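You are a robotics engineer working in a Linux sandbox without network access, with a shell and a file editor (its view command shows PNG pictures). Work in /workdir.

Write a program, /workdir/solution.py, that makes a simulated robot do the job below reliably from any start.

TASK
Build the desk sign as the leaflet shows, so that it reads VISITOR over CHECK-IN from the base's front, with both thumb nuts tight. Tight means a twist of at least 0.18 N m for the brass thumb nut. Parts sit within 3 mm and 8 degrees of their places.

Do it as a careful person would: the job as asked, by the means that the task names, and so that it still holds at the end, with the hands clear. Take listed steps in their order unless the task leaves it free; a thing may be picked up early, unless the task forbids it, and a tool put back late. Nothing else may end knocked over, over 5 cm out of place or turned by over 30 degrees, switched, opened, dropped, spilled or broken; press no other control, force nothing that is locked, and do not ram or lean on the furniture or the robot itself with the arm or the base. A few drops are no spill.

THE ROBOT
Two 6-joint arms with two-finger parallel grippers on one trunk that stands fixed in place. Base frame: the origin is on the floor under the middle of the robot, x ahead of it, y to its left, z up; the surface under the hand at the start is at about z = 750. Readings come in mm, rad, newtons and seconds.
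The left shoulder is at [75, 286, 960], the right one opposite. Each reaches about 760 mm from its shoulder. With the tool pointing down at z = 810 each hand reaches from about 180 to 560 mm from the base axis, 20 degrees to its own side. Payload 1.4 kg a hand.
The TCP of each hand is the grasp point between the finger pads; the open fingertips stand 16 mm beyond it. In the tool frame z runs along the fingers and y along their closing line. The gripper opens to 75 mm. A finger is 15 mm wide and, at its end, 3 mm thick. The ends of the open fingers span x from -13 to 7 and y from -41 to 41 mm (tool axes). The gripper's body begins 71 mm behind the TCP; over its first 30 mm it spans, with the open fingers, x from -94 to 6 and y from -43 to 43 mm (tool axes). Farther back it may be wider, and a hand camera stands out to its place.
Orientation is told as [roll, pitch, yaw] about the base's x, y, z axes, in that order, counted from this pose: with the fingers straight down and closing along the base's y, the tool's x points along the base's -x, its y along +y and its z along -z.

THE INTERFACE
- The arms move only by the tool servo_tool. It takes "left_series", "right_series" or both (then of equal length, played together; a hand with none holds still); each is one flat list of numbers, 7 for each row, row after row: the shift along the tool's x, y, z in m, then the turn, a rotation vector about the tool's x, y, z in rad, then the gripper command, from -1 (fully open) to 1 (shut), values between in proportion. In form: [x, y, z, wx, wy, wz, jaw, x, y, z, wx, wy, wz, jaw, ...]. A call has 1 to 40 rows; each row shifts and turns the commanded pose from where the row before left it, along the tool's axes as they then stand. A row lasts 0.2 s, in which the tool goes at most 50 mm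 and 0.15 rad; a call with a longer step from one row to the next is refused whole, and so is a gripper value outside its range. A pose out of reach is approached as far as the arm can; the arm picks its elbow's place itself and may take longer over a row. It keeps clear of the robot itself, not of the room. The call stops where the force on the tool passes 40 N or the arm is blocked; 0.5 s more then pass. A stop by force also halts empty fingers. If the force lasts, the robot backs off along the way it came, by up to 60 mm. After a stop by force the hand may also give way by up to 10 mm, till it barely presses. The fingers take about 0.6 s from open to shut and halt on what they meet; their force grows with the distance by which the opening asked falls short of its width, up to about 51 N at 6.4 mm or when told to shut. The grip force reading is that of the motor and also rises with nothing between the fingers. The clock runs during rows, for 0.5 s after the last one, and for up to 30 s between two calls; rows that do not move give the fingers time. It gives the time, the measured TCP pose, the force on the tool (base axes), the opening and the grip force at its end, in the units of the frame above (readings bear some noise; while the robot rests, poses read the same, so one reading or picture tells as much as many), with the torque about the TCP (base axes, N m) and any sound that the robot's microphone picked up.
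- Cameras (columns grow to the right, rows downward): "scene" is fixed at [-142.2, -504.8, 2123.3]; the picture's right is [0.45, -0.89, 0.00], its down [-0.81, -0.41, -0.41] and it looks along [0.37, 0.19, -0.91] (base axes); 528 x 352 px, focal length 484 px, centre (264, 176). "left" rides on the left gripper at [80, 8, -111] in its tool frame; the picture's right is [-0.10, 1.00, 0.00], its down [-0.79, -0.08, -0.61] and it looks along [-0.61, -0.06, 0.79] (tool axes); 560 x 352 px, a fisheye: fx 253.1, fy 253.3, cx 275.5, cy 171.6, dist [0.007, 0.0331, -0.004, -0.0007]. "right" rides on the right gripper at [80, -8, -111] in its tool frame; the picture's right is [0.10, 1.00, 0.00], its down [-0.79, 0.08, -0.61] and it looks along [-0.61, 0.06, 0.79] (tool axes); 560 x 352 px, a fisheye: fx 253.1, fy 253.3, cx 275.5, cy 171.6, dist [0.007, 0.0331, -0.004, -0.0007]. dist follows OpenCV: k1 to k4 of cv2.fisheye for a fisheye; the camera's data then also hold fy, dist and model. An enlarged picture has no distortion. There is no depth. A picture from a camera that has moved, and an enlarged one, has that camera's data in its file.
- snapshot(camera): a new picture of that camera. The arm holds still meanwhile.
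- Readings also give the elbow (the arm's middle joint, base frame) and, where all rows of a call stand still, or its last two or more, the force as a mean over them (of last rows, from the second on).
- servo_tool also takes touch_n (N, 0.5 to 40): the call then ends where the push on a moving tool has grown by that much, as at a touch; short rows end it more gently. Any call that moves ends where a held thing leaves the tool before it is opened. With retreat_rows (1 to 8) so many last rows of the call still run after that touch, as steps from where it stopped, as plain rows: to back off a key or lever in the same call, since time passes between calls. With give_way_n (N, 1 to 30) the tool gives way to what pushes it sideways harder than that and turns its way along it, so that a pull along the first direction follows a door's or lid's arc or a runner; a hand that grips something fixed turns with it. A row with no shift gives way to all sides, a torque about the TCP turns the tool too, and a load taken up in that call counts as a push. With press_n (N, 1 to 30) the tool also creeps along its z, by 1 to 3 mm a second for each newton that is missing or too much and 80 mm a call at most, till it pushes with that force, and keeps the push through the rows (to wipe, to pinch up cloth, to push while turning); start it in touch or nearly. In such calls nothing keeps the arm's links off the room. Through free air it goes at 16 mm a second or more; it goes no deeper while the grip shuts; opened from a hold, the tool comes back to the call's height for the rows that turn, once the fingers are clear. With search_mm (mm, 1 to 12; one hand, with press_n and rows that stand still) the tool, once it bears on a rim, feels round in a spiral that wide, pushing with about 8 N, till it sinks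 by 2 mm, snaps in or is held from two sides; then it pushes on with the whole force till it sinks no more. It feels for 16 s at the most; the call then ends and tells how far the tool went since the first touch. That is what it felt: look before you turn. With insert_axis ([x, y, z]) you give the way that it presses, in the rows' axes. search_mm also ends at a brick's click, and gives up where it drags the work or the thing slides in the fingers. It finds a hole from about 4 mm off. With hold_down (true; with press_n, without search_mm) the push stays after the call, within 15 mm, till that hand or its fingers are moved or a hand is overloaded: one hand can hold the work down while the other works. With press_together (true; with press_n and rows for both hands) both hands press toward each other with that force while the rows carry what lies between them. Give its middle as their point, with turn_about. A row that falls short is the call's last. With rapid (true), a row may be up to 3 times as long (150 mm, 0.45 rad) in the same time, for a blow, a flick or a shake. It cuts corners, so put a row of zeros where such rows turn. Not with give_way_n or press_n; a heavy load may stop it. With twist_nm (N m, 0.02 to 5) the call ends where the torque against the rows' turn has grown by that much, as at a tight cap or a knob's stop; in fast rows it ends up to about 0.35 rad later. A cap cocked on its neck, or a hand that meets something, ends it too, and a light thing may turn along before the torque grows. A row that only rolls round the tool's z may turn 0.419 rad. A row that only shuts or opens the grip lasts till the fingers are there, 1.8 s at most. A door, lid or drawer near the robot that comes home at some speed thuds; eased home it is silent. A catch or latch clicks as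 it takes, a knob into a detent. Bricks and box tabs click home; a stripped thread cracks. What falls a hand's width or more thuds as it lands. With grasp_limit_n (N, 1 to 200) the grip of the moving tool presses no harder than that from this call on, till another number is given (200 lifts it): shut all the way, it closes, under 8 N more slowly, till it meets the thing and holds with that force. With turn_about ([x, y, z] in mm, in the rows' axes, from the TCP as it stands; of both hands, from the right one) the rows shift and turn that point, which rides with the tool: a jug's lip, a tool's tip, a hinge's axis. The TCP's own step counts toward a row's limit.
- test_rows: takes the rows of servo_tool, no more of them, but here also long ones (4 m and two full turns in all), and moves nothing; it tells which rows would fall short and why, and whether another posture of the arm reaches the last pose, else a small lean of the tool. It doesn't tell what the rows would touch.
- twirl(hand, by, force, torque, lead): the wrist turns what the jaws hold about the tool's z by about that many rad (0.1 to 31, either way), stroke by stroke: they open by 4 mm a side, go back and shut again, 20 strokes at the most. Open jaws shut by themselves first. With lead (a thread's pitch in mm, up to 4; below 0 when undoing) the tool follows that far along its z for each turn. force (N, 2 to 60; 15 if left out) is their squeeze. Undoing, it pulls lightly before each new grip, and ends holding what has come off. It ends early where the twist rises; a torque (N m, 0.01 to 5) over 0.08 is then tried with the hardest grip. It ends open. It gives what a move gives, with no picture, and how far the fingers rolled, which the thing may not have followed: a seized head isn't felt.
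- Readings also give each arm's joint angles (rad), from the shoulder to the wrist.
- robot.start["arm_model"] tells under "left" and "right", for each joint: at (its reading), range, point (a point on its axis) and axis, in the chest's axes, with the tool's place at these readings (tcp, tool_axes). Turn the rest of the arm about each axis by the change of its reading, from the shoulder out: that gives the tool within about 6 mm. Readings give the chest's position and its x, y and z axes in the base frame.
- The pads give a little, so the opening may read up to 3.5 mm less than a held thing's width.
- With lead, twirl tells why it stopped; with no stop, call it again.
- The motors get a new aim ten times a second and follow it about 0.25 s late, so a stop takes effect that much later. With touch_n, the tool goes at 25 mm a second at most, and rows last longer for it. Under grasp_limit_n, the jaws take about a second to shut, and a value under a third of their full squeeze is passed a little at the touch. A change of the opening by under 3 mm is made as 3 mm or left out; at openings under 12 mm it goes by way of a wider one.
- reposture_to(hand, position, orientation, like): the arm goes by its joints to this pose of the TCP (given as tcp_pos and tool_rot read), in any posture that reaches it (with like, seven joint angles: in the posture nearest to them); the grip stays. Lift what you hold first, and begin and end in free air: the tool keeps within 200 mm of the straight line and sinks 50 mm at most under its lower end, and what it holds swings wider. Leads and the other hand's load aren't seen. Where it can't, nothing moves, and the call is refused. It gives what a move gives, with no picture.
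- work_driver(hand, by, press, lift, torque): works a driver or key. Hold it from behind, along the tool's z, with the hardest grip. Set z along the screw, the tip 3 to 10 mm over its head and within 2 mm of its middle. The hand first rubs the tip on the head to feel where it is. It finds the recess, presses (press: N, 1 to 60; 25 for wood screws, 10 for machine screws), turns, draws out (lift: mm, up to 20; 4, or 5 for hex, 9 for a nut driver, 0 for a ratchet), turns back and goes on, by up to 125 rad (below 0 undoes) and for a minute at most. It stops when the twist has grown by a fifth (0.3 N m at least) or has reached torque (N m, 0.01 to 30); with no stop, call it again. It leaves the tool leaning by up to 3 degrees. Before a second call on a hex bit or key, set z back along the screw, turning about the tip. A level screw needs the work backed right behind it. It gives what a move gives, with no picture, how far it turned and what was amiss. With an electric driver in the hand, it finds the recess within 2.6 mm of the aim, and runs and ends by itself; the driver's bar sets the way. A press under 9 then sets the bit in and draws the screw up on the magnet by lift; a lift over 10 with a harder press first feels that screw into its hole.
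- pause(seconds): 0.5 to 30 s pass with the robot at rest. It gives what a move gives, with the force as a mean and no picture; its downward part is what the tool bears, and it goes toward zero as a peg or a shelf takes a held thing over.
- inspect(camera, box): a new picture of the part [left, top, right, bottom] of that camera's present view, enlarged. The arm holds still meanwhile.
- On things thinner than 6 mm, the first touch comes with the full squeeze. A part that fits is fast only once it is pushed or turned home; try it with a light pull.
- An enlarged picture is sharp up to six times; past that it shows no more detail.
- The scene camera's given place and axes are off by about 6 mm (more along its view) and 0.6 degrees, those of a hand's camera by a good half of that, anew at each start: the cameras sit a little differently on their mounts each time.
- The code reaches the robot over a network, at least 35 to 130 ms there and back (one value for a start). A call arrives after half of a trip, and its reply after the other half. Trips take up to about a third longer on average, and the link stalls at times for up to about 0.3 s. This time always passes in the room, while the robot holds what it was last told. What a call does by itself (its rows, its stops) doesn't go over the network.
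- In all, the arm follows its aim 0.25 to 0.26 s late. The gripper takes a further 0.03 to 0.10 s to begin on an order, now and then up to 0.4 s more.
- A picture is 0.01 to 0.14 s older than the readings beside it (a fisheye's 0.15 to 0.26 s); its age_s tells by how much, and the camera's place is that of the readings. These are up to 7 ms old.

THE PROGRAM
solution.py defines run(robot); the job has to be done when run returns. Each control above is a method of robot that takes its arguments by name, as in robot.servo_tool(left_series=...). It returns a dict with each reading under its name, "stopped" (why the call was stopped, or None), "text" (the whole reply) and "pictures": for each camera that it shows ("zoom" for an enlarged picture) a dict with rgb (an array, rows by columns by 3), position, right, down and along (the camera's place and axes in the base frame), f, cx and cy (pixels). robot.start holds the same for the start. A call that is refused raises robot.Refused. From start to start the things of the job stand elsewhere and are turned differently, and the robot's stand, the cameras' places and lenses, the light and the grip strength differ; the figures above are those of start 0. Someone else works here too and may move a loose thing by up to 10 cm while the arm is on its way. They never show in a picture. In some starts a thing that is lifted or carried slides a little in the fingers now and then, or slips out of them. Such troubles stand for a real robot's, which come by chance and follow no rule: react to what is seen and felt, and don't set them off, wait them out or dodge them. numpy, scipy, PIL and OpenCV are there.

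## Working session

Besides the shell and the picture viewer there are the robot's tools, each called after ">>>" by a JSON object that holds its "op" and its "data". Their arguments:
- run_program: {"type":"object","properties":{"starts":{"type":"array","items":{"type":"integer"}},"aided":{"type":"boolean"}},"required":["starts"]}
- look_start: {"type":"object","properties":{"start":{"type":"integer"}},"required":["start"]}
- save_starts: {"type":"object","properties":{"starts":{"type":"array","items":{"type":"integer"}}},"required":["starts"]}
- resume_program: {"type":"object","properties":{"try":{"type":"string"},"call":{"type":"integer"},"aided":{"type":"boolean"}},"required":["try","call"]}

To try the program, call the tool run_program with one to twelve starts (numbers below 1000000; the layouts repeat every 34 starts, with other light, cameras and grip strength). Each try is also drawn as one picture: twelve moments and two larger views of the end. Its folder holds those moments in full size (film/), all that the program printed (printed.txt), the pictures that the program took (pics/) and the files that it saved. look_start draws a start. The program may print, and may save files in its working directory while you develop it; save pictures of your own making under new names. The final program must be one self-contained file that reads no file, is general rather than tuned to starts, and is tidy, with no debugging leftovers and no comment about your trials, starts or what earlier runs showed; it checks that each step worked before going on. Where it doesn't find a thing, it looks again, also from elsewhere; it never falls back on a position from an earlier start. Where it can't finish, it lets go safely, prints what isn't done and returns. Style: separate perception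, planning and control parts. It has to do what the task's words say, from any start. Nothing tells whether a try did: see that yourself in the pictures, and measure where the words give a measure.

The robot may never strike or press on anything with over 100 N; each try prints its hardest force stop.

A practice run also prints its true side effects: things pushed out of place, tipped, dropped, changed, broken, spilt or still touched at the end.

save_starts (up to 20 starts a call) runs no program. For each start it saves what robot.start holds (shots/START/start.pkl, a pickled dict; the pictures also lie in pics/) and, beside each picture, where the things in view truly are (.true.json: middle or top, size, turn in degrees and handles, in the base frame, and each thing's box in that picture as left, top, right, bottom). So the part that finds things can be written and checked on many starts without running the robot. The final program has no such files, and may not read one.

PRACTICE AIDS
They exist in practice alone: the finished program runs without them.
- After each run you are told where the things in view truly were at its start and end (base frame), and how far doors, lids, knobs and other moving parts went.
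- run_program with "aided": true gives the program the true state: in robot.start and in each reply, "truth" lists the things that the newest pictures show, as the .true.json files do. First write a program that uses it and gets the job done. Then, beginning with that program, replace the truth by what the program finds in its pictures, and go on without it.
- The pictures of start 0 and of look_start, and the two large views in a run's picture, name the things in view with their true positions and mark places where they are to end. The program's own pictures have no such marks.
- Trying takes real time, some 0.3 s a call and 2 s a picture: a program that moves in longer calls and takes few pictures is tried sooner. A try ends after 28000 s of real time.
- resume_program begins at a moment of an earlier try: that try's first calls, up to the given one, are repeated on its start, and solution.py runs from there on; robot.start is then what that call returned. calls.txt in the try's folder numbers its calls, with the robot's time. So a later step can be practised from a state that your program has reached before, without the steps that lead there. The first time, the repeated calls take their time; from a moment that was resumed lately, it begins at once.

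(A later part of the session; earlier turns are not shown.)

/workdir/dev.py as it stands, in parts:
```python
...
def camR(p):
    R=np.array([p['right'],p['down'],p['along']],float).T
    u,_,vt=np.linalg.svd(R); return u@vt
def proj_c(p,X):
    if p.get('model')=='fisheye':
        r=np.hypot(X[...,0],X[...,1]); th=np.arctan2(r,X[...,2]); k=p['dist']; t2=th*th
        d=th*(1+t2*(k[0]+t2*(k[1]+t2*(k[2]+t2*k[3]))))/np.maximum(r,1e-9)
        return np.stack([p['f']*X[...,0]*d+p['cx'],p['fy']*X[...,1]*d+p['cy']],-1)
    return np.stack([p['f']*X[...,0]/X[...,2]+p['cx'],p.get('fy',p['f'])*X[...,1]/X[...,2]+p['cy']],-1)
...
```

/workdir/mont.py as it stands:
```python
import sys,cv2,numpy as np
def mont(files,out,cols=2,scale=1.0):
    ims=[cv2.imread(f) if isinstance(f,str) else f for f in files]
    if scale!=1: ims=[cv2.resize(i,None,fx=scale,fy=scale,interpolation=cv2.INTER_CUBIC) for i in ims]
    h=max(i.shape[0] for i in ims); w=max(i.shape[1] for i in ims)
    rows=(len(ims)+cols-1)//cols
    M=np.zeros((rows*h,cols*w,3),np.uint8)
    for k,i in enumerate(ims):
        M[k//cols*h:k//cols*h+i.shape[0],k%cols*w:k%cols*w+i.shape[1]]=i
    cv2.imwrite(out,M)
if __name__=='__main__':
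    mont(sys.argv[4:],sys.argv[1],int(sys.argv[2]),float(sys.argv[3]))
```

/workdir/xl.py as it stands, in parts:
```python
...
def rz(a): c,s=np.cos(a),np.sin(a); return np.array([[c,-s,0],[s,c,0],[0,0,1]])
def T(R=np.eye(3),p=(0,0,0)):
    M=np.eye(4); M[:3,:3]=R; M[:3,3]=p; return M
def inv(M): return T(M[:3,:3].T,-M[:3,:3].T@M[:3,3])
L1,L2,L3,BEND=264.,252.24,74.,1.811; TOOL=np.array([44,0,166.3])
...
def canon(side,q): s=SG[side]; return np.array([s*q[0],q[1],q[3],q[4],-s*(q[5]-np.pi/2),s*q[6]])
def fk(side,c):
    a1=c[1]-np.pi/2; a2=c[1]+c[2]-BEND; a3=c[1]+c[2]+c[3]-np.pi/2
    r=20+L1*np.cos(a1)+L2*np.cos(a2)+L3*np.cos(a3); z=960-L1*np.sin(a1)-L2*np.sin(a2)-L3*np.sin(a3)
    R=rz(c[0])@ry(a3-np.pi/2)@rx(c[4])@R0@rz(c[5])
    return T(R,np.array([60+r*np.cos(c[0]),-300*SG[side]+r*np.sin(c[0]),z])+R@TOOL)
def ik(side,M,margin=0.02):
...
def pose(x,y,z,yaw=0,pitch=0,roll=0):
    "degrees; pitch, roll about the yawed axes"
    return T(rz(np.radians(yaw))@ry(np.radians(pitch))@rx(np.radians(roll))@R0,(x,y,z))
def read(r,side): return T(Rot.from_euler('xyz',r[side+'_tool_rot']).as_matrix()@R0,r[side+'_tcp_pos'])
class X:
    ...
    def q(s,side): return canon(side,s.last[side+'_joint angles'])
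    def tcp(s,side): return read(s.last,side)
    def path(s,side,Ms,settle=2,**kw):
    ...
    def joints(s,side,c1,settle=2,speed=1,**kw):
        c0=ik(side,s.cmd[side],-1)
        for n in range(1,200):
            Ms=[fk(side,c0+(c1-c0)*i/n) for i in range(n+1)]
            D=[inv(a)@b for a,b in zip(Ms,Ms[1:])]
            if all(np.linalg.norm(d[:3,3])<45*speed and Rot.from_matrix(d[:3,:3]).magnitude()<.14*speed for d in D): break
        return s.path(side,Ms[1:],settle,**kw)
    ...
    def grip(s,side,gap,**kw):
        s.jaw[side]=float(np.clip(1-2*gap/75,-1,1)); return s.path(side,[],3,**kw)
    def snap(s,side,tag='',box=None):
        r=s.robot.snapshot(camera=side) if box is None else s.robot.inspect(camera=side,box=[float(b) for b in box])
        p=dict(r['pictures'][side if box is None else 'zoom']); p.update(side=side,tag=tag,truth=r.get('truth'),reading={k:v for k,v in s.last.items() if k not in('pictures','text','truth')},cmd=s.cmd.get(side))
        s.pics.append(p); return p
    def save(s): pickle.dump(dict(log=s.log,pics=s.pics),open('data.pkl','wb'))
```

>>> {"op": "run_program", "data": {"starts": [3,5], "aided": true}}

```text
start 3: the program ran to its end; ended at 237 s after 159 calls; force stops 0; side effects: none; picture: runs/005_start3/film.png
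truly, at the start (base frame, mm): slotted rail middle [567.0, -183.0, 771.0], turned -92.0 degrees; top rail middle [505.0, -181.0, 769.0], turned -92.0 degrees; letter c tile middle [415.0, 267.0, 774.0], turned 15.0 degrees; letter h tile middle [444.0, -484.0, 779.0], turned -93.0 degrees; letter e tile middle [574.0, 14.0, 774.0], turned 18.0 degrees; letter c tile middle [255.0, -279.0, 774.0], turned 32.0 degrees; letter k tile middle [665.0, -505.0, 774.0], turned -71.0 degrees; dash tile middle [375.0, 152.0, 779.0], turned -90.0 degrees; letter i tile middle [450.0, 100.0, 779.0], turned -90.0 degrees; letter n tile middle [309.0, -289.0, 774.0], turned -24.0 degrees; letter v tile middle [309.0, -102.0, 774.0], turned -150.0 degrees; letter i tile middle [516.0, -540.0, 779.0], turned -93.0 degrees; letter s tile middle [525.0, 152.0, 779.0], turned -90.0 degrees; letter i tile middle [437.0, -634.0, 774.0], turned -39.0 degrees; letter t tile middle [254.0, -143.0, 774.0], turned 178.0 degrees; letter o tile middle [546.0, -378.0, 774.0], turned -164.0 degrees
truly, at the end (base frame, mm): slotted rail middle [567.0, -183.0, 771.0], turned -92.0 degrees; top rail middle [505.0, -181.0, 769.0], turned -92.0 degrees; letter c tile middle [415.0, 267.0, 774.0], turned 15.0 degrees; letter h tile middle [444.0, -484.0, 779.0], turned -93.0 degrees; letter e tile middle [574.0, 14.0, 774.0], turned 18.0 degrees; letter c tile middle [255.0, -279.0, 774.0], turned 32.0 degrees; letter k tile middle [665.0, -505.0, 774.0], turned -71.0 degrees; dash tile middle [375.0, 152.0, 779.0], turned -90.0 degrees; letter i tile middle [450.0, 100.0, 779.0], turned -90.0 degrees; letter n tile middle [309.0, -289.0, 774.0], turned -24.0 degrees; letter v tile middle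 [309.0, -102.0, 774.0], turned -150.0 degrees; letter i tile middle [516.0, -540.0, 779.0], turned -93.0 degrees; letter s tile middle [525.0, 152.0, 779.0], turned -90.0 degrees; letter i tile middle [437.0, -634.0, 774.0], turned -39.0 degrees; letter t tile middle [254.0, -143.0, 774.0], turned 178.0 degrees; letter o tile middle [546.0, -378.0, 774.0], turned -164.0 degrees
<class 'list'> [{'name': 'slotted rail', 'centre': [567.0, -183.0, 771.0], 'size': [336.0, 28.0, 14.0], 'yaw': -92.0, 'tilt': 0, 'foot_top_z': [764.0, 778.0]}, {'name': 'top rail', 'centre': [505.0, -181.0, 769.0], 'size': [336.0, 28.0, 10.0], 'yaw': -92.0, 'tilt': 0, 'foot_top_z': [764.0, 774.0]}, {'name': 'lette
right [ 270.766 -457.217  969.991] [ 270.9 -457.2  970.1] [ 0.001  0.001 -0.001  0.001 -0.001  0.001]
left [296.746 153.28  997.695] [296.4 153.  997.8] [-0.001  0.    -0.001  0.001  0.    -0.001]

start 5: the program ran to its end; ended at 242 s after 159 calls; force stops 0; side effects: none; picture: runs/005_start5/film.png
truly, at the start (base frame, mm): slotted rail middle [516.0, -150.0, 771.0], turned -90.0 degrees; top rail middle [454.0, -150.0, 769.0], turned -90.0 degrees; letter c tile middle [244.0, 169.0, 774.0], turned -66.0 degrees; letter h tile middle [400.0, -449.0, 779.0], turned -93.0 degrees; letter e tile middle [584.0, 92.0, 774.0], turned 25.0 degrees; letter c tile middle [243.0, -409.0, 774.0], turned -49.0 degrees; letter k tile middle [516.0, -410.0, 774.0], turned -56.0 degrees; dash tile middle [217.0, 88.0, 774.0], turned 69.0 degrees; letter i tile middle [400.0, 150.0, 779.0], turned -90.0 degrees; letter n tile middle [267.0, -95.0, 774.0], turned -80.0 degrees; letter v tile middle [356.0, 311.0, 774.0], turned -171.0 degrees; letter i tile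 middle [472.0, -504.0, 779.0], turned -93.0 degrees; letter s tile middle [475.0, 202.0, 779.0], turned -90.0 degrees; letter i tile middle [239.0, -220.0, 774.0], turned -13.0 degrees; letter t tile middle [256.0, 23.0, 774.0], turned -75.0 degrees; letter o tile middle [532.0, -356.0, 774.0], turned 85.0 degrees
truly, at the end (base frame, mm): slotted rail middle [516.0, -150.0, 771.0], turned -90.0 degrees; top rail middle [454.0, -150.0, 769.0], turned -90.0 degrees; letter c tile middle [244.0, 169.0, 774.0], turned -66.0 degrees; letter h tile middle [400.0, -449.0, 779.0], turned -93.0 degrees; letter e tile middle [584.0, 92.0, 774.0], turned 25.0 degrees; letter c tile middle [243.0, -409.0, 774.0], turned -49.0 degrees; letter k tile middle [516.0, -410.0, 774.0], turned -56.0 degrees; dash tile middle [217.0, 88.0, 774.0], turned 69.0 degrees; letter i tile middle [400.0, 150.0, 779.0], turned -90.0 degrees; letter n tile middle [267.0, -95.0, 774.0], turned -80.0 degrees; letter v tile middle [356.0, 311.0, 774.0], turned -171.0 degrees; letter i tile middle [472.0, -504.0, 779.0], turned -93.0 degrees; letter s tile middle [475.0, 202.0, 779.0], turned -90.0 degrees; letter i tile middle [239.0, -220.0, 774.0], turned -13.0 degrees; letter t tile middle [256.0, 23.0, 774.0], turned -75.0 degrees; letter o tile middle [532.0, -356.0, 774.0], turned 85.0 degrees
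<class 'list'> [{'name': 'slotted rail', 'centre': [516.0, -150.0, 771.0], 'size': [336.0, 28.0, 14.0], 'yaw': -90.0, 'tilt': 0, 'foot_top_z': [764.0, 778.0]}, {'name': 'top rail', 'centre': [454.0, -150.0, 769.0], 'size': [336.0, 28.0, 10.0], 'yaw': -90.0, 'tilt': 0, 'foot_top_z': [764.0, 774.0]}, {'name': 'lette
right [ 274.16  -448.628  970.98 ] [ 274.2 -449.   970.9] [-0.001 -0.     0.001 -0.001 -0.    -0.001]
left [ 252.515  104.779 1017.887] [ 252.7  104.8 1018.2] [-0.    -0.002  0.001 -0.001  0.001 -0.001]
```

```bash
cd /workdir; ls runs/005_start3 | head; python3 - <<'EOF'
from dev import *
d=pickle.load(open('runs/005_start3/data.pkl','rb'))
p=d['pics'][0]; print(p['truth'][:4], len(p['truth']))
print(set(t['name'] for p in d['pics'] for t in p['truth']))
from mont import mont
mont([cv2.cvtColor(p['rgb'],cv2.COLOR_RGB2BGR) for p in d['pics'][12::7][:9]],'v/a.png',3)
EOF
```

```text
calls.txt
data.pkl
film
film.png
pics
printed.txt
solution.py
[{'name': 'slotted rail', 'centre': [567.0, -183.0, 771.0], 'size': [336.0, 28.0, 14.0], 'yaw': -92.0, 'tilt': 0, 'foot_top_z': [764.0, 778.0]}, {'name': 'top rail', 'centre': [505.0, -181.0, 769.0], 'size': [336.0, 28.0, 10.0], 'yaw': -92.0, 'tilt': 0, 'foot_top_z': [764.0, 774.0]}, {'name': 'letter c tile', 'centre': [415.0, 267.0, 774.0], 'size': [30.0, 13.0, 48.0], 'yaw': 15.0, 'tilt': 0, 'foot_top_z': [750.0, 798.0]}, {'name': 'letter h tile', 'centre': [444.0, -484.0, 779.0], 'size': [30.0, 13.0, 48.0], 'yaw': -93.0, 'tilt': 0, 'foot_top_z': [755.0, 803.0]}] 16
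{'letter h tile', 'letter c tile', 'top rail', 'slotted rail', 'letter n tile', 'letter o tile', 'letter v tile', 'letter i tile', 'dash tile', 'letter s tile', 'letter t tile', 'letter k tile', 'letter e tile'}
```

View /workdir/v/a.png

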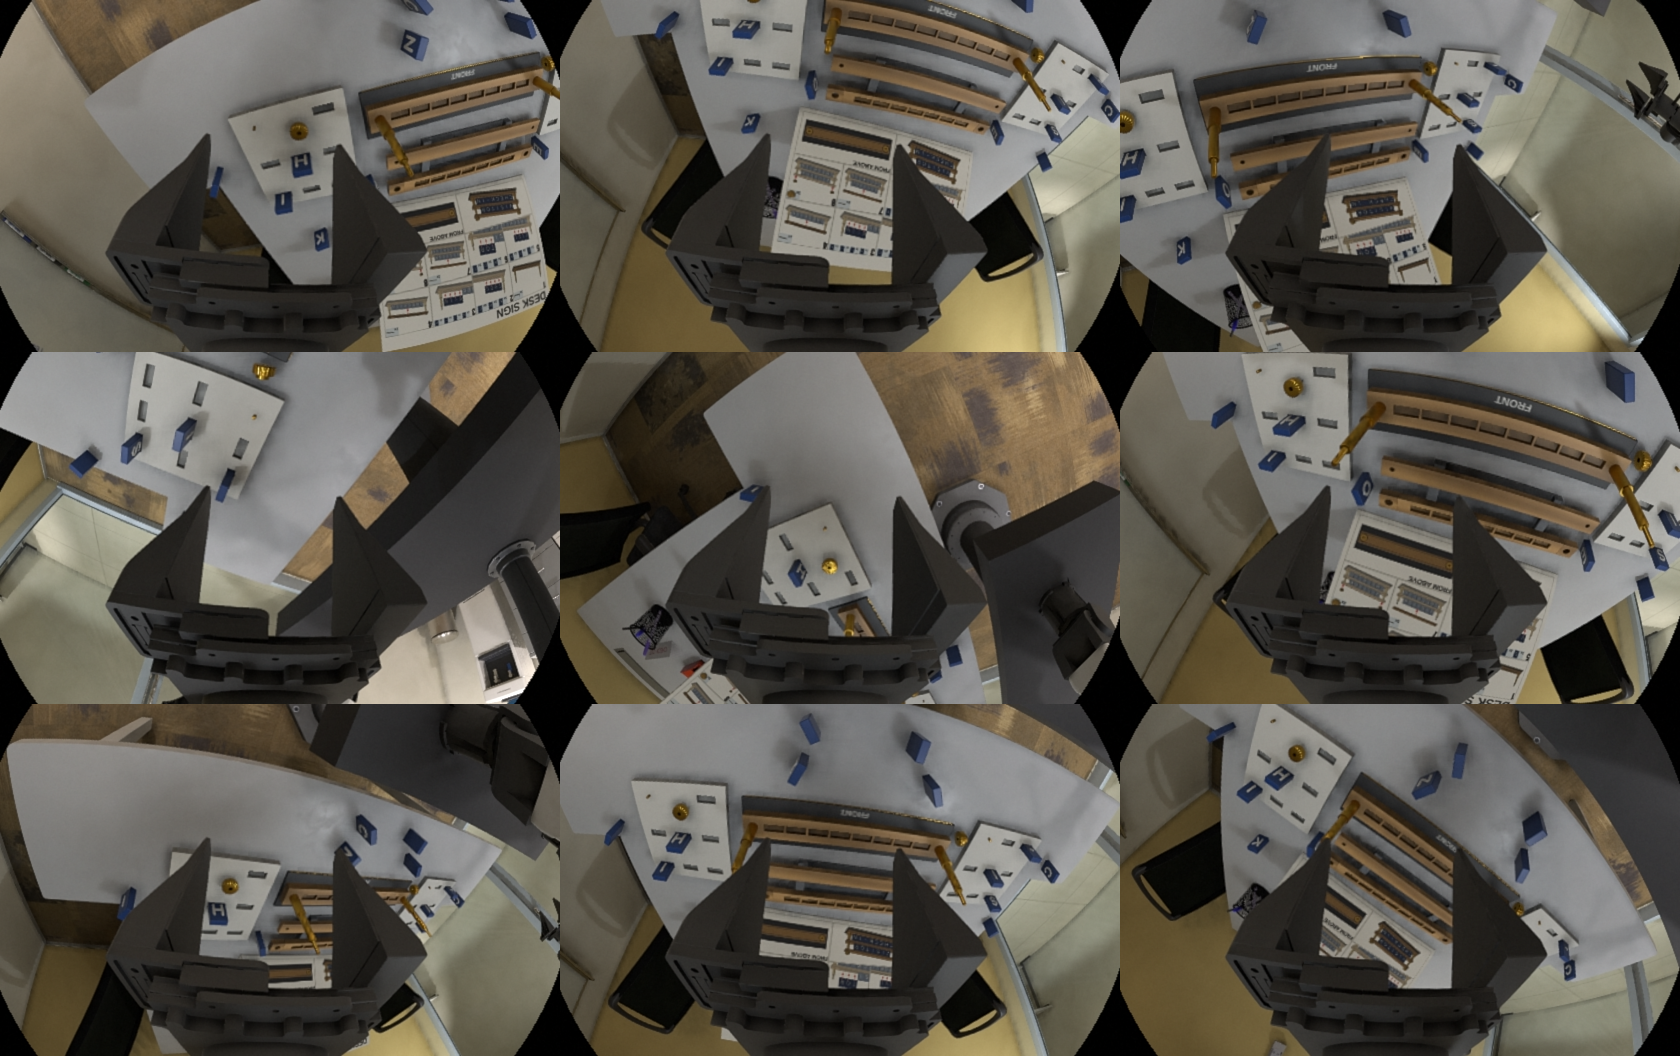

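```bash
cd /workdir; ls runs/005_start3/pics | head -12; cat > campose.py <<'EOF'
from dev import *
from scipy import ndimage as ni
import xl
def blue(rgb):
    f=cv2.GaussianBlur(rgb.astype(np.float32),(0,0),.6)+6
    b=np.log(f[...,2]/f[...,0]); g=f.mean(2); m=g>np.percentile(g,60)
    return b-np.median(b[m])
EDG=[(a,b) for a in range(3) for b in range(a+1,3)]
def sil(M,size,eye,step=4):
    h=np.array(size)/2; e=M[:3,:3].T@(eye-M[:3,3]); P=[];D=[]
    for a,b in EDG:
        c=3-a-b
        for sa in(-1,1):
            for sb in(-1,1):
                if (sa*e[a]>h[a])!=(sb*e[b]>h[b]):
                    n=max(2,int(2*h[c]/step)); p=np.zeros((n,3)); p[:,a]=sa*h[a]; p[:,b]=sb*h[b]; p[:,c]=np.linspace(-h[c]+2.5,h[c]-2.5,n)
                    d=np.zeros((n,3)); d[:,c]=1; P.append(p); D.append(d)
    P=np.concatenate(P); D=np.concatenate(D)
    return P@M[:3,:3].T+M[:3,3],D@M[:3,:3].T
def campose(p,things):
    ts=[t for t in things if 'tile' in t['name'] and t['tilt']==0]
    Ms=[xl.T(xl.rz(np.radians(t['yaw'])),t['centre']) for t in ts]; C=np.array([t['centre'] for t in ts])
    B=blue(p['rgb']); m=(B>.5).astype(np.uint8); m=cv2.morphologyEx(m,cv2.MORPH_CLOSE,np.ones((3,3)))
    m=ni.binary_fill_holes(m).astype(np.uint8)
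    n,lab,st,cen=cv2.connectedComponentsWithStats(m); cen=cen[1:][st[1:,4]>40]
    R0=camR(p); p0=np.array(p['position'])
    def pr(x,P): return proj_c(p,(P-p0-x[3:])@(Rot.from_rotvec(x[:3]).as_matrix()@R0))
    best=None; rng=np.random.default_rng(0)
    for k in range(25):
        x=np.r_[rng.normal(0,.035,3)*(k>0),0,0,0]
        for sc in (15,8,4,3):
            uv=pr(x,C); d=np.linalg.norm(uv[:,None]-cen,axis=2); j=d.argmin(1); ok=d.min(1)<sc*2
            if ok.sum()<3: break
            x=least_squares(lambda x:np.r_[(pr(x,C[ok])-cen[j[ok]]).ravel()/2,x[:3]/.05,x[3:]/10],x,x_scale=[.01]*3+[5]*3,max_nfev=5).x
        d=np.linalg.norm(pr(x,C)[:,None]-cen,axis=2).min(1); s=np.exp(-d**2/18).sum()
        if best is None or s>best[0]: best=s,x
        if s>6: break
    x=best[1]; img=p['rgb'].astype(np.float32)
    for rad in (4,3,2,2):
        S=[sil(M,(30,13,48),p0+x[3:]) for M in Ms]; P=np.concatenate([s[0] for s in S]); D=np.concatenate([s[1] for s in S]); cc=np.concatenate([[c]*len(s[0]) for c,s in zip(C,S)])
        uv=pr(x,P); t=pr(x,P+D)-uv; N=np.stack([t[:,1],-t[:,0]],1)/np.linalg.norm(t,axis=1)[:,None]; N*=np.sign(((uv-pr(x,cc))*N).sum(1))[:,None]
        s=np.arange(-rad-2,rad+2.01,.25); G=(uv[:,None]+s[None,:,None]*N[:,None]).astype(np.float32)-.5
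        b=cv2.remap(B,G[...,0],G[...,1],cv2.INTER_LINEAR,borderValue=np.nan); I=cv2.remap(img,G[...,0],G[...,1],cv2.INTER_CUBIC).mean(2)
        g=ni.gaussian_filter1d(I,2,axis=1,order=1); sc=g*(np.roll(b,6,1)>.45)*(np.roll(b,-8,1)<.35); sc[:,:8]=0; sc[:,-8:]=0
        k=sc.argmax(1).clip(1,len(s)-2); i=np.arange(len(k)); ok=(sc[i,k]>2)&np.isfinite(b).all(1)
        a,bb,c=g[i,k-1],g[i,k],g[i,k+1]; o=s[k]+.25*np.clip(.5*(a-c)/np.minimum(a-2*bb+c,-1e-6),-1,1)
        tg=uv+o[:,None]*N
        f=lambda x:np.r_[((pr(x[:6],P[ok])-tg[ok])*N[ok]).sum(1)+x[6],x[:3]/.1,x[3:6]/30]
        so=least_squares(f,np.r_[x,0],loss='cauchy',f_scale=.5,x_scale=[.01]*3+[5]*3+[1]); x=so.x[:6]
    cov=np.linalg.inv(so.jac.T@so.jac)
    return xl.T(Rot.from_rotvec(x[:3]).as_matrix()@R0,p0+x[3:]),ok.sum(),np.median(abs(so.fun[:-6])),np.sqrt(np.diag(cov)),so.x[6]
if __name__=='__main__':
    import sys
    np.set_printoptions(precision=1,suppress=True,linewidth=200)
    d=pickle.load(open(sys.argv[1]+'/data.pkl','rb')); out=[]
    for p in d['pics']:
        M,n,med,sd,bias=campose(p,p['truth']); Mr=xl.T(camR(p),p['position']); tcp=xl.read(p['reading'],p['side'])
        E=M@xl.inv(Mr); et=(E@tcp)[:3,3]-tcp[:3,3]; w=Rot.from_matrix(E[:3,:3]).as_rotvec()
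        out.append(dict(M=M,Mr=Mr,tcp=tcp,q=xl.canon(p['side'],p['reading'][p['side']+'_joint angles']),n=n,med=med,sd=sd,tag=p['tag'],cmd=p['cmd']))
        if len(sys.argv)>2 and p['tag']!='rand': print(p['tag'],n,round(med,2),round(bias,2),round(sd[3:6].max(),1),'rot',np.degrees(w),'tcp',et,'toolrot',np.degrees(tcp[:3,:3].T@w))
    pickle.dump(out,open(sys.argv[1]+'/poses.pkl','wb'))
EOF
python3 campose.py runs/005_start3 1 & python3 campose.py runs/005_start5 1 > /tmp/o5; wait; cat /tmp/o5
```

```text
000_left.json
000_left.png
000_right.json
000_right.png
000_scene.json
000_scene.png
005_right.json
005_right.png
008_right.json
008_right.png
012_right.json
012_right.png
back00.15 306 0.21 -0.6 1.4 rot [-0.9 -1.9  2.4] tcp [0.6 1.1 1.7] toolrot [ 0.9 -1.9 -2.4]
back0-0.15 303 0.19 -0.59 1.3 rot [-0.9 -1.8  2.1] tcp [ 0.4 -0.5  1.9] toolrot [ 0.9 -1.8 -2.1]
back10.15 312 0.21 -0.59 1.3 rot [-0.8 -1.9  2.1] tcp [ 0.8 -0.4  1.3] toolrot [ 0.8 -1.8 -2.1]
back1-0.15 300 0.2 -0.59 1.3 rot [-0.9 -1.8  2. ] tcp [ 0.  -0.1  1.7] toolrot [ 0.9 -1.8 -2.1]
back20.15 303 0.18 -0.59 1.3 rot [-0.9 -1.9  2.1] tcp [ 0.5 -0.2  1.8] toolrot [ 0.9 -1.9 -2.1]
back2-0.15 299 0.17 -0.6 1.3 rot [-1.  -1.8  2.2] tcp [0.3 0.1 2.3] toolrot [ 0.9 -1.8 -2.2]
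back30.15 303 0.21 -0.59 1.3 rot [-0.9 -1.8  2.1] tcp [ 0.2 -0.   1.8] toolrot [ 0.9 -1.8 -2.1]
back3-0.15 300 0.2 -0.6 1.3 rot [-0.9 -1.8  2.1] tcp [0.4 0.2 2.2] toolrot [ 0.8 -1.8 -2.1]
back40.15 305 0.18 -0.6 1.3 rot [-0.8 -1.9  2.3] tcp [0.4 1.2 1.8] toolrot [ 0.8 -1.9 -2.3]
back4-0.15 304 0.2 -0.61 1.3 rot [-1.1 -1.8  2.2] tcp [ 0.5 -0.1  1.7] toolrot [ 1.1 -1.8 -2.2]
back50.15 306 0.19 -0.59 1.3 rot [-1.1 -1.9  2.1] tcp [0.2 0.3 1.7] toolrot [ 1.  -1.9 -2.1]
back5-0.15 297 0.18 -0.58 1.2 rot [-1.  -1.9  2.2] tcp [0.3 0.2 1.9] toolrot [ 1.  -1.9 -2.2]
sweep0-0.5 198 0.26 -0.67 1.3 rot [-1.6 -1.1  2.3] tcp [-1.9 -2.1  1.7] toolrot [ 0.8 -1.8 -2.3]
sweep0-0.25 297 0.2 -0.59 0.9 rot [-1.3 -1.7  2.2] tcp [-0.9 -1.   1.3] toolrot [ 0.8 -1.9 -2.2]
sweep00.25 295 0.17 -0.65 1.1 rot [-0.6 -2.1  2.2] tcp [0.7 1.7 1.7] toolrot [ 1.  -1.9 -2.3]
sweep00.5 200 0.17 -0.64 1.5 rot [-0.1 -2.1  2.2] tcp [1.1 4.3 2.5] toolrot [ 1.1 -1.8 -2.2]
sweep00.75 161 0.15 -0.64 2.2 rot [ 0.2 -2.3  2.1] tcp [-0.3  7.6  1.3] toolrot [ 1.4 -1.8 -2.2]
sweep1-0.3 288 0.14 -0.61 1.6 rot [-1.4 -1.9  2. ] tcp [-1.6  1.5  3.3] toolrot [ 0.8 -2.  -2.2]
sweep1-0.15 291 0.14 -0.62 1.4 rot [-1.3 -1.8  2.2] tcp [-1.   1.9  2.8] toolrot [ 0.9 -1.9 -2.3]
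sweep2-0.3 280 0.13 -0.62 1.4 rot [-1.4 -1.7  1.9] tcp [-1.3  1.1  3.8] toolrot [ 0.8 -1.8 -2.2]
sweep2-0.15 261 0.15 -0.65 1.5 rot [-1.3 -1.9  2.1] tcp [-1.2  1.9  2.7] toolrot [ 0.9 -2.  -2.3]
sweep3-0.6 100 0.12 -0.62 3.2 rot [-1.7 -1.6  1.5] tcp [-2.4  2.5  5.5] toolrot [ 0.5 -1.7 -2.1]
sweep3-0.3 231 0.16 -0.66 1.0 rot [-1.5 -1.8  1.9] tcp [-1.   2.1  4.5] toolrot [ 0.8 -1.8 -2.2]
sweep4-0.6 174 0.19 -0.7 1.7 rot [-0.5 -1.2  2.1] tcp [-0.6  2.8  0.9] toolrot [ 0.6 -2.1 -1. ]
sweep4-0.3 286 0.21 -0.63 1.1 rot [-0.7 -1.3  2.3] tcp [0.8 2.3 2.4] toolrot [ 0.7 -2.  -1.8]
sweep40.3 250 0.16 -0.59 1.2 rot [-1.2 -2.4  2.2] tcp [-0.5  0.2  0.9] toolrot [ 1.1 -1.7 -2.9]
sweep40.6 251 0.15 -0.6 1.1 rot [-1.2 -3.   2. ] tcp [-1.3 -0.2 -0.7] toolrot [ 1.1 -1.4 -3.3]
sweep5-1.9 173 0.19 -0.69 2.5 rot [-0.8 -1.1  2. ] tcp [-1.7  1.   2.1] toolrot [ 0.8  1.1 -2.1]
sweep5-1.4 149 0.17 -0.73 2.5 rot [-0.8 -1.8  2.3] tcp [-2.9  1.3  3.1] toolrot [ 1.9  0.4 -2.4]
sweep5-0.7 279 0.22 -0.64 1.1 rot [-0.8 -1.6  2.4] tcp [-0.4  2.4  2.7] toolrot [ 1.6 -0.7 -2.4]
sweep50.7 173 0.14 -0.62 1.9 rot [-1.  -2.4  2.4] tcp [-0.6 -0.9  0.3] toolrot [-0.8 -2.4 -2.4]
sweep51.4 165 0.18 -0.67 2.8 rot [-1.3 -2.4  2.5] tcp [-1.8 -0.4  2. ] toolrot [-2.1 -1.7 -2.6]
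sweep51.9 203 0.16 -0.67 1.7 rot [-1.7 -2.1  2.4] tcp [-1.3 -0.1  1.7] toolrot [-2.5 -0.9 -2.4]
back00.15 306 0.18 -0.47 1.0 rot [-0.7 -0.2  1.1] tcp [-2.4  1.1  3.4] toolrot [ 0.7 -0.2 -1.1]
back0-0.15 311 0.2 -0.47 1.0 rot [-0.7 -0.1  0.8] tcp [-2.6 -0.4  3.4] toolrot [ 0.7 -0.1 -0.8]
back10.15 309 0.22 -0.49 1.0 rot [-0.6 -0.2  0.8] tcp [-2.2 -0.3  3.3] toolrot [ 0.7 -0.2 -0.8]
back1-0.15 310 0.18 -0.46 1.0 rot [-0.7 -0.1  0.8] tcp [-2.9 -0.3  3.6] toolrot [ 0.7 -0.1 -0.8]
back20.15 314 0.17 -0.45 0.9 rot [-0.7 -0.2  0.7] tcp [-2.8 -0.4  3.9] toolrot [ 0.7 -0.2 -0.7]
back2-0.15 297 0.18 -0.47 1.2 rot [-0.7 -0.2  0.7] tcp [-2.9 -0.4  3.9] toolrot [ 0.7 -0.2 -0.7]
back30.15 321 0.18 -0.47 1.0 rot [-0.7 -0.1  0.7] tcp [-3.  -0.4  4.1] toolrot [ 0.7 -0.1 -0.7]
back3-0.15 296 0.19 -0.48 1.2 rot [-0.7 -0.2  0.9] tcp [-2.7  0.4  3.6] toolrot [ 0.7 -0.2 -0.9]
back40.15 300 0.19 -0.47 1.1 rot [-0.6 -0.2  0.9] tcp [-2.7  0.8  3.6] toolrot [ 0.6 -0.2 -0.9]
back4-0.15 284 0.2 -0.48 1.1 rot [-0.8 -0.1  0.7] tcp [-3.  -0.7  3.8] toolrot [ 0.8 -0.1 -0.8]
back50.15 276 0.21 -0.46 1.2 rot [-0.8 -0.1  0.7] tcp [-3.1 -0.5  3.6] toolrot [ 0.8 -0.1 -0.7]
back5-0.15 293 0.18 -0.46 1.1 rot [-0.8 -0.2  0.8] tcp [-3.  -0.1  3.4] toolrot [ 0.8 -0.2 -0.8]
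sweep0-0.5 113 0.24 -0.56 3.3 rot [-0.5 -0.4  1. ] tcp [-4.6  1.5  1.5] toolrot [ 0.2 -0.5 -1. ]
sweep0-0.25 213 0.22 -0.5 1.3 rot [-0.7  0.2  0.8] tcp [-3.4  1.1  4.8] toolrot [ 0.7 -0.  -0.8]
sweep00.25 287 0.17 -0.46 1.4 rot [-0.8 -0.4  0.9] tcp [-2.4 -0.3  3.5] toolrot [ 0.9 -0.2 -0.9]
sweep00.5 296 0.21 -0.5 1.1 rot [-1.  -0.7  0.8] tcp [-2.3 -0.6  3.6] toolrot [ 1.1 -0.1 -0.8]
sweep00.75 245 0.18 -0.55 1.2 rot [-1.1 -0.8  0.8] tcp [-1.6 -0.5  3. ] toolrot [ 1.3  0.2 -0.8]
sweep1-0.3 288 0.17 -0.45 1.5 rot [-1.  -0.1  0.8] tcp [-5.7  2.1  3. ] toolrot [ 0.7 -0.1 -1. ]
sweep1-0.15 302 0.18 -0.45 1.3 rot [-0.9 -0.2  0.9] tcp [-4.8  1.8  3.6] toolrot [ 0.8 -0.2 -1. ]
sweep2-0.3 164 0.14 -0.42 2.7 rot [-1.2  0.1  0.7] tcp [-5.4  3.3  4.6] toolrot [ 0.9  0.1 -1. ]
sweep2-0.15 219 0.22 -0.47 1.7 rot [-1.  -0.1  0.9] tcp [-5.2  2.1  4.3] toolrot [ 0.8 -0.1 -1. ]
sweep3-0.6 78 0.18 -0.36 8.7 rot [-1.6  0.1  0.2] tcp [-8.5  4.7  5.7] toolrot [ 1.2  0.1 -1. ]
sweep3-0.3 155 0.14 -0.42 2.5 rot [-1.1  0.1  0.6] tcp [-4.6  2.7  4.2] toolrot [ 0.9  0.1 -1. ]
sweep4-0.6 75 0.26 -0.99 6.7 rot [ 1.3 -1.   0.9] tcp [-4.9 -2.9 -1.7] toolrot [-1.3 -1.3 -0.3]
sweep4-0.3 180 0.22 -0.41 1.5 rot [-0.7  0.1  0.9] tcp [-2.1  2.8  3.6] toolrot [ 0.7 -0.2 -0.9]
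sweep40.3 281 0.11 -0.51 1.1 rot [-1.  -0.4  1. ] tcp [-3.7 -0.3  3. ] toolrot [ 1.  -0.1 -1.1]
sweep40.6 254 0.14 -0.42 1.5 rot [-1.1 -0.7  1. ] tcp [-4.5 -0.7  1.9] toolrot [ 1.  -0.  -1.3]
sweep5-1.9 157 0.16 -0.68 1.4 rot [-0.3 -0.3  1.1] tcp [ 1.5 -0.5  4.2] toolrot [ 0.2  0.4 -1.1]
sweep5-1.4 117 0.2 -0.72 2.4 rot [-0.4 -0.8  1.1] tcp [-1.2 -1.4  4. ] toolrot [ 0.9  0.2 -1.1]
sweep5-0.7 312 0.21 -0.5 1.3 rot [-0.8 -0.4  1.1] tcp [-2.1  0.2  4.6] toolrot [ 0.8  0.2 -1.1]
sweep50.7 120 0.23 -0.6 2.5 rot [-0.5  0.8  0.9] tcp [0.1 2.9 6.3] toolrot [ 0.9  0.3 -0.9]
sweep51.4 126 0.18 -0.69 3.3 rot [0.6 0.2 1.2] tcp [-1.3  0.7  6.9] toolrot [ 0.1  0.6 -1.2]
sweep51.9 84 0.14 -0.68 6.0 rot [0.5 0.  1. ] tcp [0.1 1.  3.9] toolrot [ 0.2  0.5 -1. ]
```

```bash
cd /workdir; sed -i 's/    return xl.T(Rot.from_rotvec(x\[:3\]).as_matrix()@R0,p0+x\[3:\]),ok.sum()/    p["obs"]=(P[ok],tg[ok],N[ok])\n&/; s/out.append(dict(M=M,/out.append(dict(obs=p["obs"],intr={k:p[k] for k in ("f","fy","cx","cy","dist","model")},force=p["reading"][p["side"]+"_wrist_force"],M=M,/' campose.py
python3 campose.py runs/005_start3 & python3 campose.py runs/005_start5; wait
cat > fitkin.py <<'EOF'
from dev import *
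from xl import *
import sys
def exp6(v): return T(Rot.from_rotvec(v[:3]).as_matrix(),v[3:])
def grav(c):
    a1=c[1]-np.pi/2; a2=c[1]+c[2]-BEND; a3=c[1]+c[2]+c[3]-np.pi/2
    return np.cos(a1),np.cos(a2),np.cos(a3)*np.cos(c[4]),np.sin(a3)*np.sin(c[4])
def run(run,use):
    O=[o for o in pickle.load(open(run+'/poses.pkl','rb')) if o['n']>90 and o['med']<.3]
    side='right'
    Xc=[inv(o['tcp'])@o['Mr'] for o in O]; X0=T(Rot.from_matrix([x[:3,:3] for x in Xc]).mean().as_matrix(),np.mean([x[:3,3] for x in Xc],0))
    for o in O:
        o['c']=ik(side,o['Mr']@inv(X0),-1); o['pre']=np.clip((ik(side,o['cmd'],-1)-o['c'])/.005,-1,1)
    blocks=dict(off=[.03]*6,cam=[.006]*3+[3]*3,base=[.01]*3+[3]*3,sag=[.02]*7,back=[.004]*6,gain=[.01]*6,tool=[.03]*3+[8]*3,sin=[.01]*12)
    names=[k for k in blocks if k in use]; sd=np.concatenate([blocks[k] for k in names]+[[1]])
    def split(x):
        d={k:np.zeros(len(v)) for k,v in blocks.items()}; i=0
        for k in names: d[k]=x[i:i+len(blocks[k])]; i+=len(blocks[k])
        return d
    def model(d,o):
        c=o['c']; g=grav(c); s=d['sag']
        c=c+d['off']+d['back']*o['pre']+d['gain']*(c-[0,.4,1.4,1.2,0,0])+np.array([0,s[0]*g[0]+s[1]*g[1]+s[2]*g[2],s[3]*g[1]+s[4]*g[2],s[5]*g[2],s[6]*g[3],0])+d['sin'][:6]*np.sin(2*c)+d['sin'][6:]*np.cos(2*c)
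        B=T(np.eye(3),(60,-300,960))
        return B@exp6(d['base'])@inv(B)@fk(side,c)@exp6(d['tool'])@X0@exp6(d['cam'])
    def res(x):
        d=split(x*sd); out=[]
        for o in O:
            M=model(d,o); P,tg,N=o['obs']; out.append(((proj_c(o['intr'],(P-M[:3,3])@M[:3,:3])-tg)*N).sum(1)+x[-1])
        return np.concatenate(out+[x*1.5])
    s=least_squares(res,np.zeros(len(sd)),loss='soft_l1',f_scale=.5,max_nfev=15); d=split(s.x*sd)
    E=[]
    for o in O:
        if o['sd'][3:6].max()<1.6:
            e=inv(o['M']@inv(X0))@model(d,o)@inv(X0); E.append(np.r_[np.degrees(Rot.from_matrix(e[:3,:3]).as_rotvec()),e[:3,3]])
    print(use,'med',np.median(abs(s.fun)).round(3),'cost',round(s.cost),'rms',np.sqrt(np.mean(np.square(E),0)).round(2))
    return d
if __name__=='__main__':
    for use in ['off cam','off cam back','off cam back sag','off cam back sag base','off cam back sag base gain','off cam back sag base gain sin']:
        d=run(sys.argv[1],use)
        if use in('off cam back sag','off cam back sag base gain'):
          for k,v in d.items():
            if k in use: print('   ',k,np.r_[np.degrees(v[:3]),v[3:]].round(2) if k in('cam','base','tool') else np.degrees(v).round(2))
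EOF
export OMP_NUM_THREADS=1; python3 fitkin.py runs/005_start3 & python3 fitkin.py runs/005_start5 > /tmp/o5; wait; cat /tmp/o5
```

```text
off cam med 0.633 cost 4215 rms [0.16 0.25 0.19 1.6  1.7  1.2 ]
off cam back med 0.525 cost 3681 rms [0.18 0.25 0.16 1.6  1.67 1.17]
off cam back sag med 0.507 cost 3350 rms [0.17 0.2  0.14 1.43 1.75 0.78]
    off [ 0.58 -1.44 -2.12 -1.69 -1.17 -1.51]
    cam [-0.29  0.48  0.04  0.74  1.54 -0.54]
    sag [ 0.95 -0.24  0.88  3.66 -1.6   2.22 -0.38]
    back [-0.14  0.   -0.    0.   -0.13 -0.05]
off cam back sag base med 0.323 cost 1543 rms [0.06 0.1  0.08 0.39 0.44 0.53]
off cam back sag base gain med 0.32 cost 1496 rms [0.06 0.11 0.08 0.4  0.48 0.5 ]
    off [ 0.26  2.17 -4.36 -1.39 -1.35 -1.71]
    cam [-0.2   0.54  0.07  0.01  1.38  0.23]
    base [ 0.12 -0.64  0.03 -7.73  3.52 -1.38]
    sag [-4.5  -0.05  0.04  4.18  0.03  0.69 -0.89]
    back [-0.16 -0.03 -0.   -0.04 -0.1  -0.05]
    gain [-0.14  4.64 -0.12  0.05  0.46 -0.02]
off cam back sag base gain sin med 0.303 cost 1428 rms [0.06 0.1  0.08 0.38 0.51 0.51]
off cam med 0.607 cost 3540 rms [0.23 0.45 0.17 1.69 1.38 1.18]
off cam back med 0.471 cost 2774 rms [0.24 0.41 0.15 1.52 1.2  1.09]
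off cam back sag med 0.456 cost 2609 rms [0.24 0.36 0.14 1.34 1.16 0.93]
    off [ 0.11 -2.97 -1.6   0.23 -0.4  -0.56]
    cam [ 0.23 -0.11 -0.31  0.94  1.15 -3.53]
    sag [ 0.54  3.05  0.05  1.28  0.29  0.49 -0.28]
    back [-0.21 -0.11 -0.01 -0.02 -0.07 -0.08]
off cam back sag base med 0.321 cost 1514 rms [0.09 0.13 0.11 0.53 0.63 0.51]
off cam back sag base gain med 0.309 cost 1471 rms [0.08 0.13 0.1  0.53 0.58 0.49]
    off [ 0.09 -0.89  0.16 -0.16 -0.4  -0.64]
    cam [ 0.29 -0.1  -0.22  0.67  2.72 -4.92]
    base [-0.09 -0.74  0.01 -0.06  0.96 -2.96]
    sag [-3.32  2.51  0.42  0.15 -0.55  1.09 -1.37]
    back [-0.14 -0.05  0.   -0.02 -0.09 -0.06]
    gain [-0.13  3.69  0.01  0.04  1.05 -0.01]
off cam back sag base gain sin med 0.284 cost 1327 rms [0.07 0.13 0.09 0.51 0.54 0.45]
```

```bash
cd /workdir; cat > solution.py <<'EOF'
import sys; sys.path.insert(0,'/workdir')
from xl import *
import dev
def run(robot):
    x=X(robot); tr={t['name']:t for t in robot.start['truth']}
    top=np.array(tr['top rail']['centre']); bx,by=top[0]-84,top[1]
    sc=robot.start['pictures']['scene']
    def zoom(side,P,w,tag,p=None):
        if p is None: p=x.snap(side,tag+'_full') if side!='scene' else sc
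        for Pk in np.atleast_2d(P):
            uv=dev.proj_c(p,(Pk-p['position'])@dev.camR(p)); H,W=p['rgb'].shape[:2]
            h=w if side!='scene' else w*2/3
            u=np.clip(uv[0],w/2,W-w/2); v=np.clip(uv[1],h/2,H-h/2)
            x.snap(side,tag,[u-w/2,v-h/2,u+w/2,v+h/2])
    try:
        if sc['position'][2]<1300:
            zoom('scene',[[bx,by-152,830],[bx,by+152,830],[top[0]-100,by-300,770],[top[0]+30,by-150,770]],88,'side')
            g=np.array(robot.start['right_tcp_pos'])
            zoom('scene',[g+[20,0,110]],230,'hand'); 
            for yaw in (60,-60):
                x.joints('right',ik('right',pose(*g,yaw))); zoom('scene',[g+[0,0,110]],230,'hand')
            return
        x.joints('left',ik('left',pose(250,520,990,50)))
        s='right'
        for g in (75,30,13,0):
            x.grip(s,g); x.snap(s,f'grip{g}',[180,90,380,290])
        x.grip(s,75)
        for (px,py,pz,yaw,pit) in [(bx+70,by-110,930,0,0),(bx+70,by,930,0,0),(bx+60,by+90,930,20,0),(bx,by-100,930,90,0),(bx,by+40,930,100,0),(bx,by-100,930,-80,0),(top[0]+50,by-140,940,0,0),(top[0]+30,by,940,10,0)]:
            c=ik(s,pose(px,py,pz,yaw,pit))
            if c is None: print('no',px,py); continue
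            x.joints(s,c,4); p=x.snap(s,'full')
            if px<top[0]: P=[[bx,by-152,800],[bx,by-50,765],[bx,by+50,765],[bx,by+152,800]]
            else: P=[[top[0]+30,py+d,775] for d in (0,100)]
            P=[q for q in P if abs(q[1]-py)<170]
            zoom(s,P,140,'z',p)
    finally: x.save()
EOF
```

```text
(no output)
```

>>> {"op": "run_program", "data": {"starts": [5,12], "aided": true}}

```text
start 5: the program ran to its end; ended at 29 s after 36 calls; force stops 0; side effects: none; picture: runs/006_start5/film.png
truly, at the start (base frame, mm): slotted rail middle [516.0, -150.0, 771.0], turned -90.0 degrees; top rail middle [454.0, -150.0, 769.0], turned -90.0 degrees; letter c tile middle [244.0, 169.0, 774.0], turned -66.0 degrees; letter h tile middle [400.0, -449.0, 779.0], turned -93.0 degrees; letter e tile middle [584.0, 92.0, 774.0], turned 25.0 degrees; letter c tile middle [243.0, -409.0, 774.0], turned -49.0 degrees; letter k tile middle [516.0, -410.0, 774.0], turned -56.0 degrees; dash tile middle [217.0, 88.0, 774.0], turned 69.0 degrees; letter i tile middle [400.0, 150.0, 779.0], turned -90.0 degrees; letter n tile middle [267.0, -95.0, 774.0], turned -80.0 degrees; letter v tile middle [356.0, 311.0, 774.0], turned -171.0 degrees; letter i tile middle [472.0, -504.0, 779.0], turned -93.0 degrees; letter s tile middle [475.0, 202.0, 779.0], turned -90.0 degrees; letter i tile middle [239.0, -220.0, 774.0], turned -13.0 degrees; letter t tile middle [256.0, 23.0, 774.0], turned -75.0 degrees; letter o tile middle [532.0, -356.0, 774.0], turned 85.0 degrees
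truly, at the end (base frame, mm): slotted rail middle [516.0, -150.0, 771.0], turned -90.0 degrees; top rail middle [454.0, -150.0, 769.0], turned -90.0 degrees; letter c tile middle [244.0, 169.0, 774.0], turned -66.0 degrees; letter h tile middle [400.0, -449.0, 779.0], turned -93.0 degrees; letter e tile middle [584.0, 92.0, 774.0], turned 25.0 degrees; letter c tile middle [243.0, -409.0, 774.0], turned -49.0 degrees; letter k tile middle [516.0, -410.0, 774.0], turned -56.0 degrees; dash tile middle [217.0, 88.0, 774.0], turned 69.0 degrees; letter i tile middle [400.0, 150.0, 779.0], turned -90.0 degrees; letter n tile middle [267.0, -95.0, 774.0], turned -80.0 degrees; letter v tile middle [356.0, 311.0, 774.0], turned -171.0 degrees; letter i tile middle [472.0, -504.0, 779.0], turned -93.0 degrees; letter s tile middle [475.0, 202.0, 779.0], turned -90.0 degrees; letter i tile middle [239.0, -220.0, 774.0], turned -13.0 degrees; letter t tile middle [256.0, 23.0, 774.0], turned -75.0 degrees; letter o tile middle [532.0, -356.0, 774.0], turned 85.0 degrees
no 430.0 -60.0
no 504.0 -290.0
no 484.0 -150.0

start 12: the program ran to its end; ended at 7 s after 9 calls; force stops 0; side effects: none; picture: runs/006_start12/film.png
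truly, at the start (base frame, mm): slotted rail middle [466.0, -185.0, 771.0], turned -89.0 degrees; top rail middle [404.0, -185.0, 769.0], turned -89.0 degrees; letter c tile middle [300.0, 1.0, 774.0], turned -154.0 degrees; letter h tile middle [349.0, -500.0, 779.0], turned -90.0 degrees; letter e tile middle [555.0, 165.0, 774.0], turned -61.0 degrees; letter c tile middle [304.0, -390.0, 765.0], turned 166.0 degrees; letter k tile middle [512.0, -452.0, 774.0], turned -115.0 degrees; dash tile middle [196.0, -182.0, 774.0], turned -77.0 degrees; letter i tile middle [331.0, 123.0, 779.0], turned -87.0 degrees; letter n tile middle [153.0, -471.0, 774.0], turned -104.0 degrees; letter v tile middle [198.0, -27.0, 774.0], turned -79.0 degrees; letter i tile middle [424.0, -552.0, 779.0], turned -90.0 degrees; letter s tile middle [403.0, 178.0, 779.0], turned -87.0 degrees; letter i tile middle [237.0, -668.0, 774.0], turned 89.0 degrees; letter t tile middle [245.0, -173.0, 774.0], turned -74.0 degrees; letter o tile middle [525.0, -556.0, 774.0], turned 87.0 degrees
truly, at the end (base frame, mm): slotted rail middle [466.0, -185.0, 771.0], turned -89.0 degrees; top rail middle [404.0, -185.0, 769.0], turned -89.0 degrees; letter c tile middle [300.0, 1.0, 774.0], turned -154.0 degrees; letter h tile middle [349.0, -500.0, 779.0], turned -90.0 degrees; letter e tile middle [555.0, 165.0, 774.0], turned -61.0 degrees; letter c tile middle [304.0, -390.0, 765.0], turned 166.0 degrees; letter k tile middle [512.0, -452.0, 774.0], turned -115.0 degrees; dash tile middle [196.0, -182.0, 774.0], turned -77.0 degrees; letter i tile middle [331.0, 123.0, 779.0], turned -87.0 degrees; letter n tile middle [153.0, -471.0, 774.0], turned -104.0 degrees; letter v tile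 middle [198.0, -27.0, 774.0], turned -79.0 degrees; letter i tile middle [424.0, -552.0, 779.0], turned -90.0 degrees; letter s tile middle [403.0, 178.0, 779.0], turned -87.0 degrees; letter i tile middle [237.0, -668.0, 774.0], turned 89.0 degrees; letter t tile middle [245.0, -173.0, 774.0], turned -74.0 degrees; letter o tile middle [525.0, -556.0, 774.0], turned 87.0 degrees
```

```bash
cd /workdir; ls runs; python3 mont.py v/a.png 3 1 runs/006_start12/pics/*zoom.png; python3 mont.py v/b.png 3 1 $(ls runs/006_start5/pics/*zoom.png | head -9); ls runs/006_start5/pics/*zoom.png | wc -l
```

```text
003_start0
004_start0
005_start3
005_start5
006_start12
006_start5
20
```

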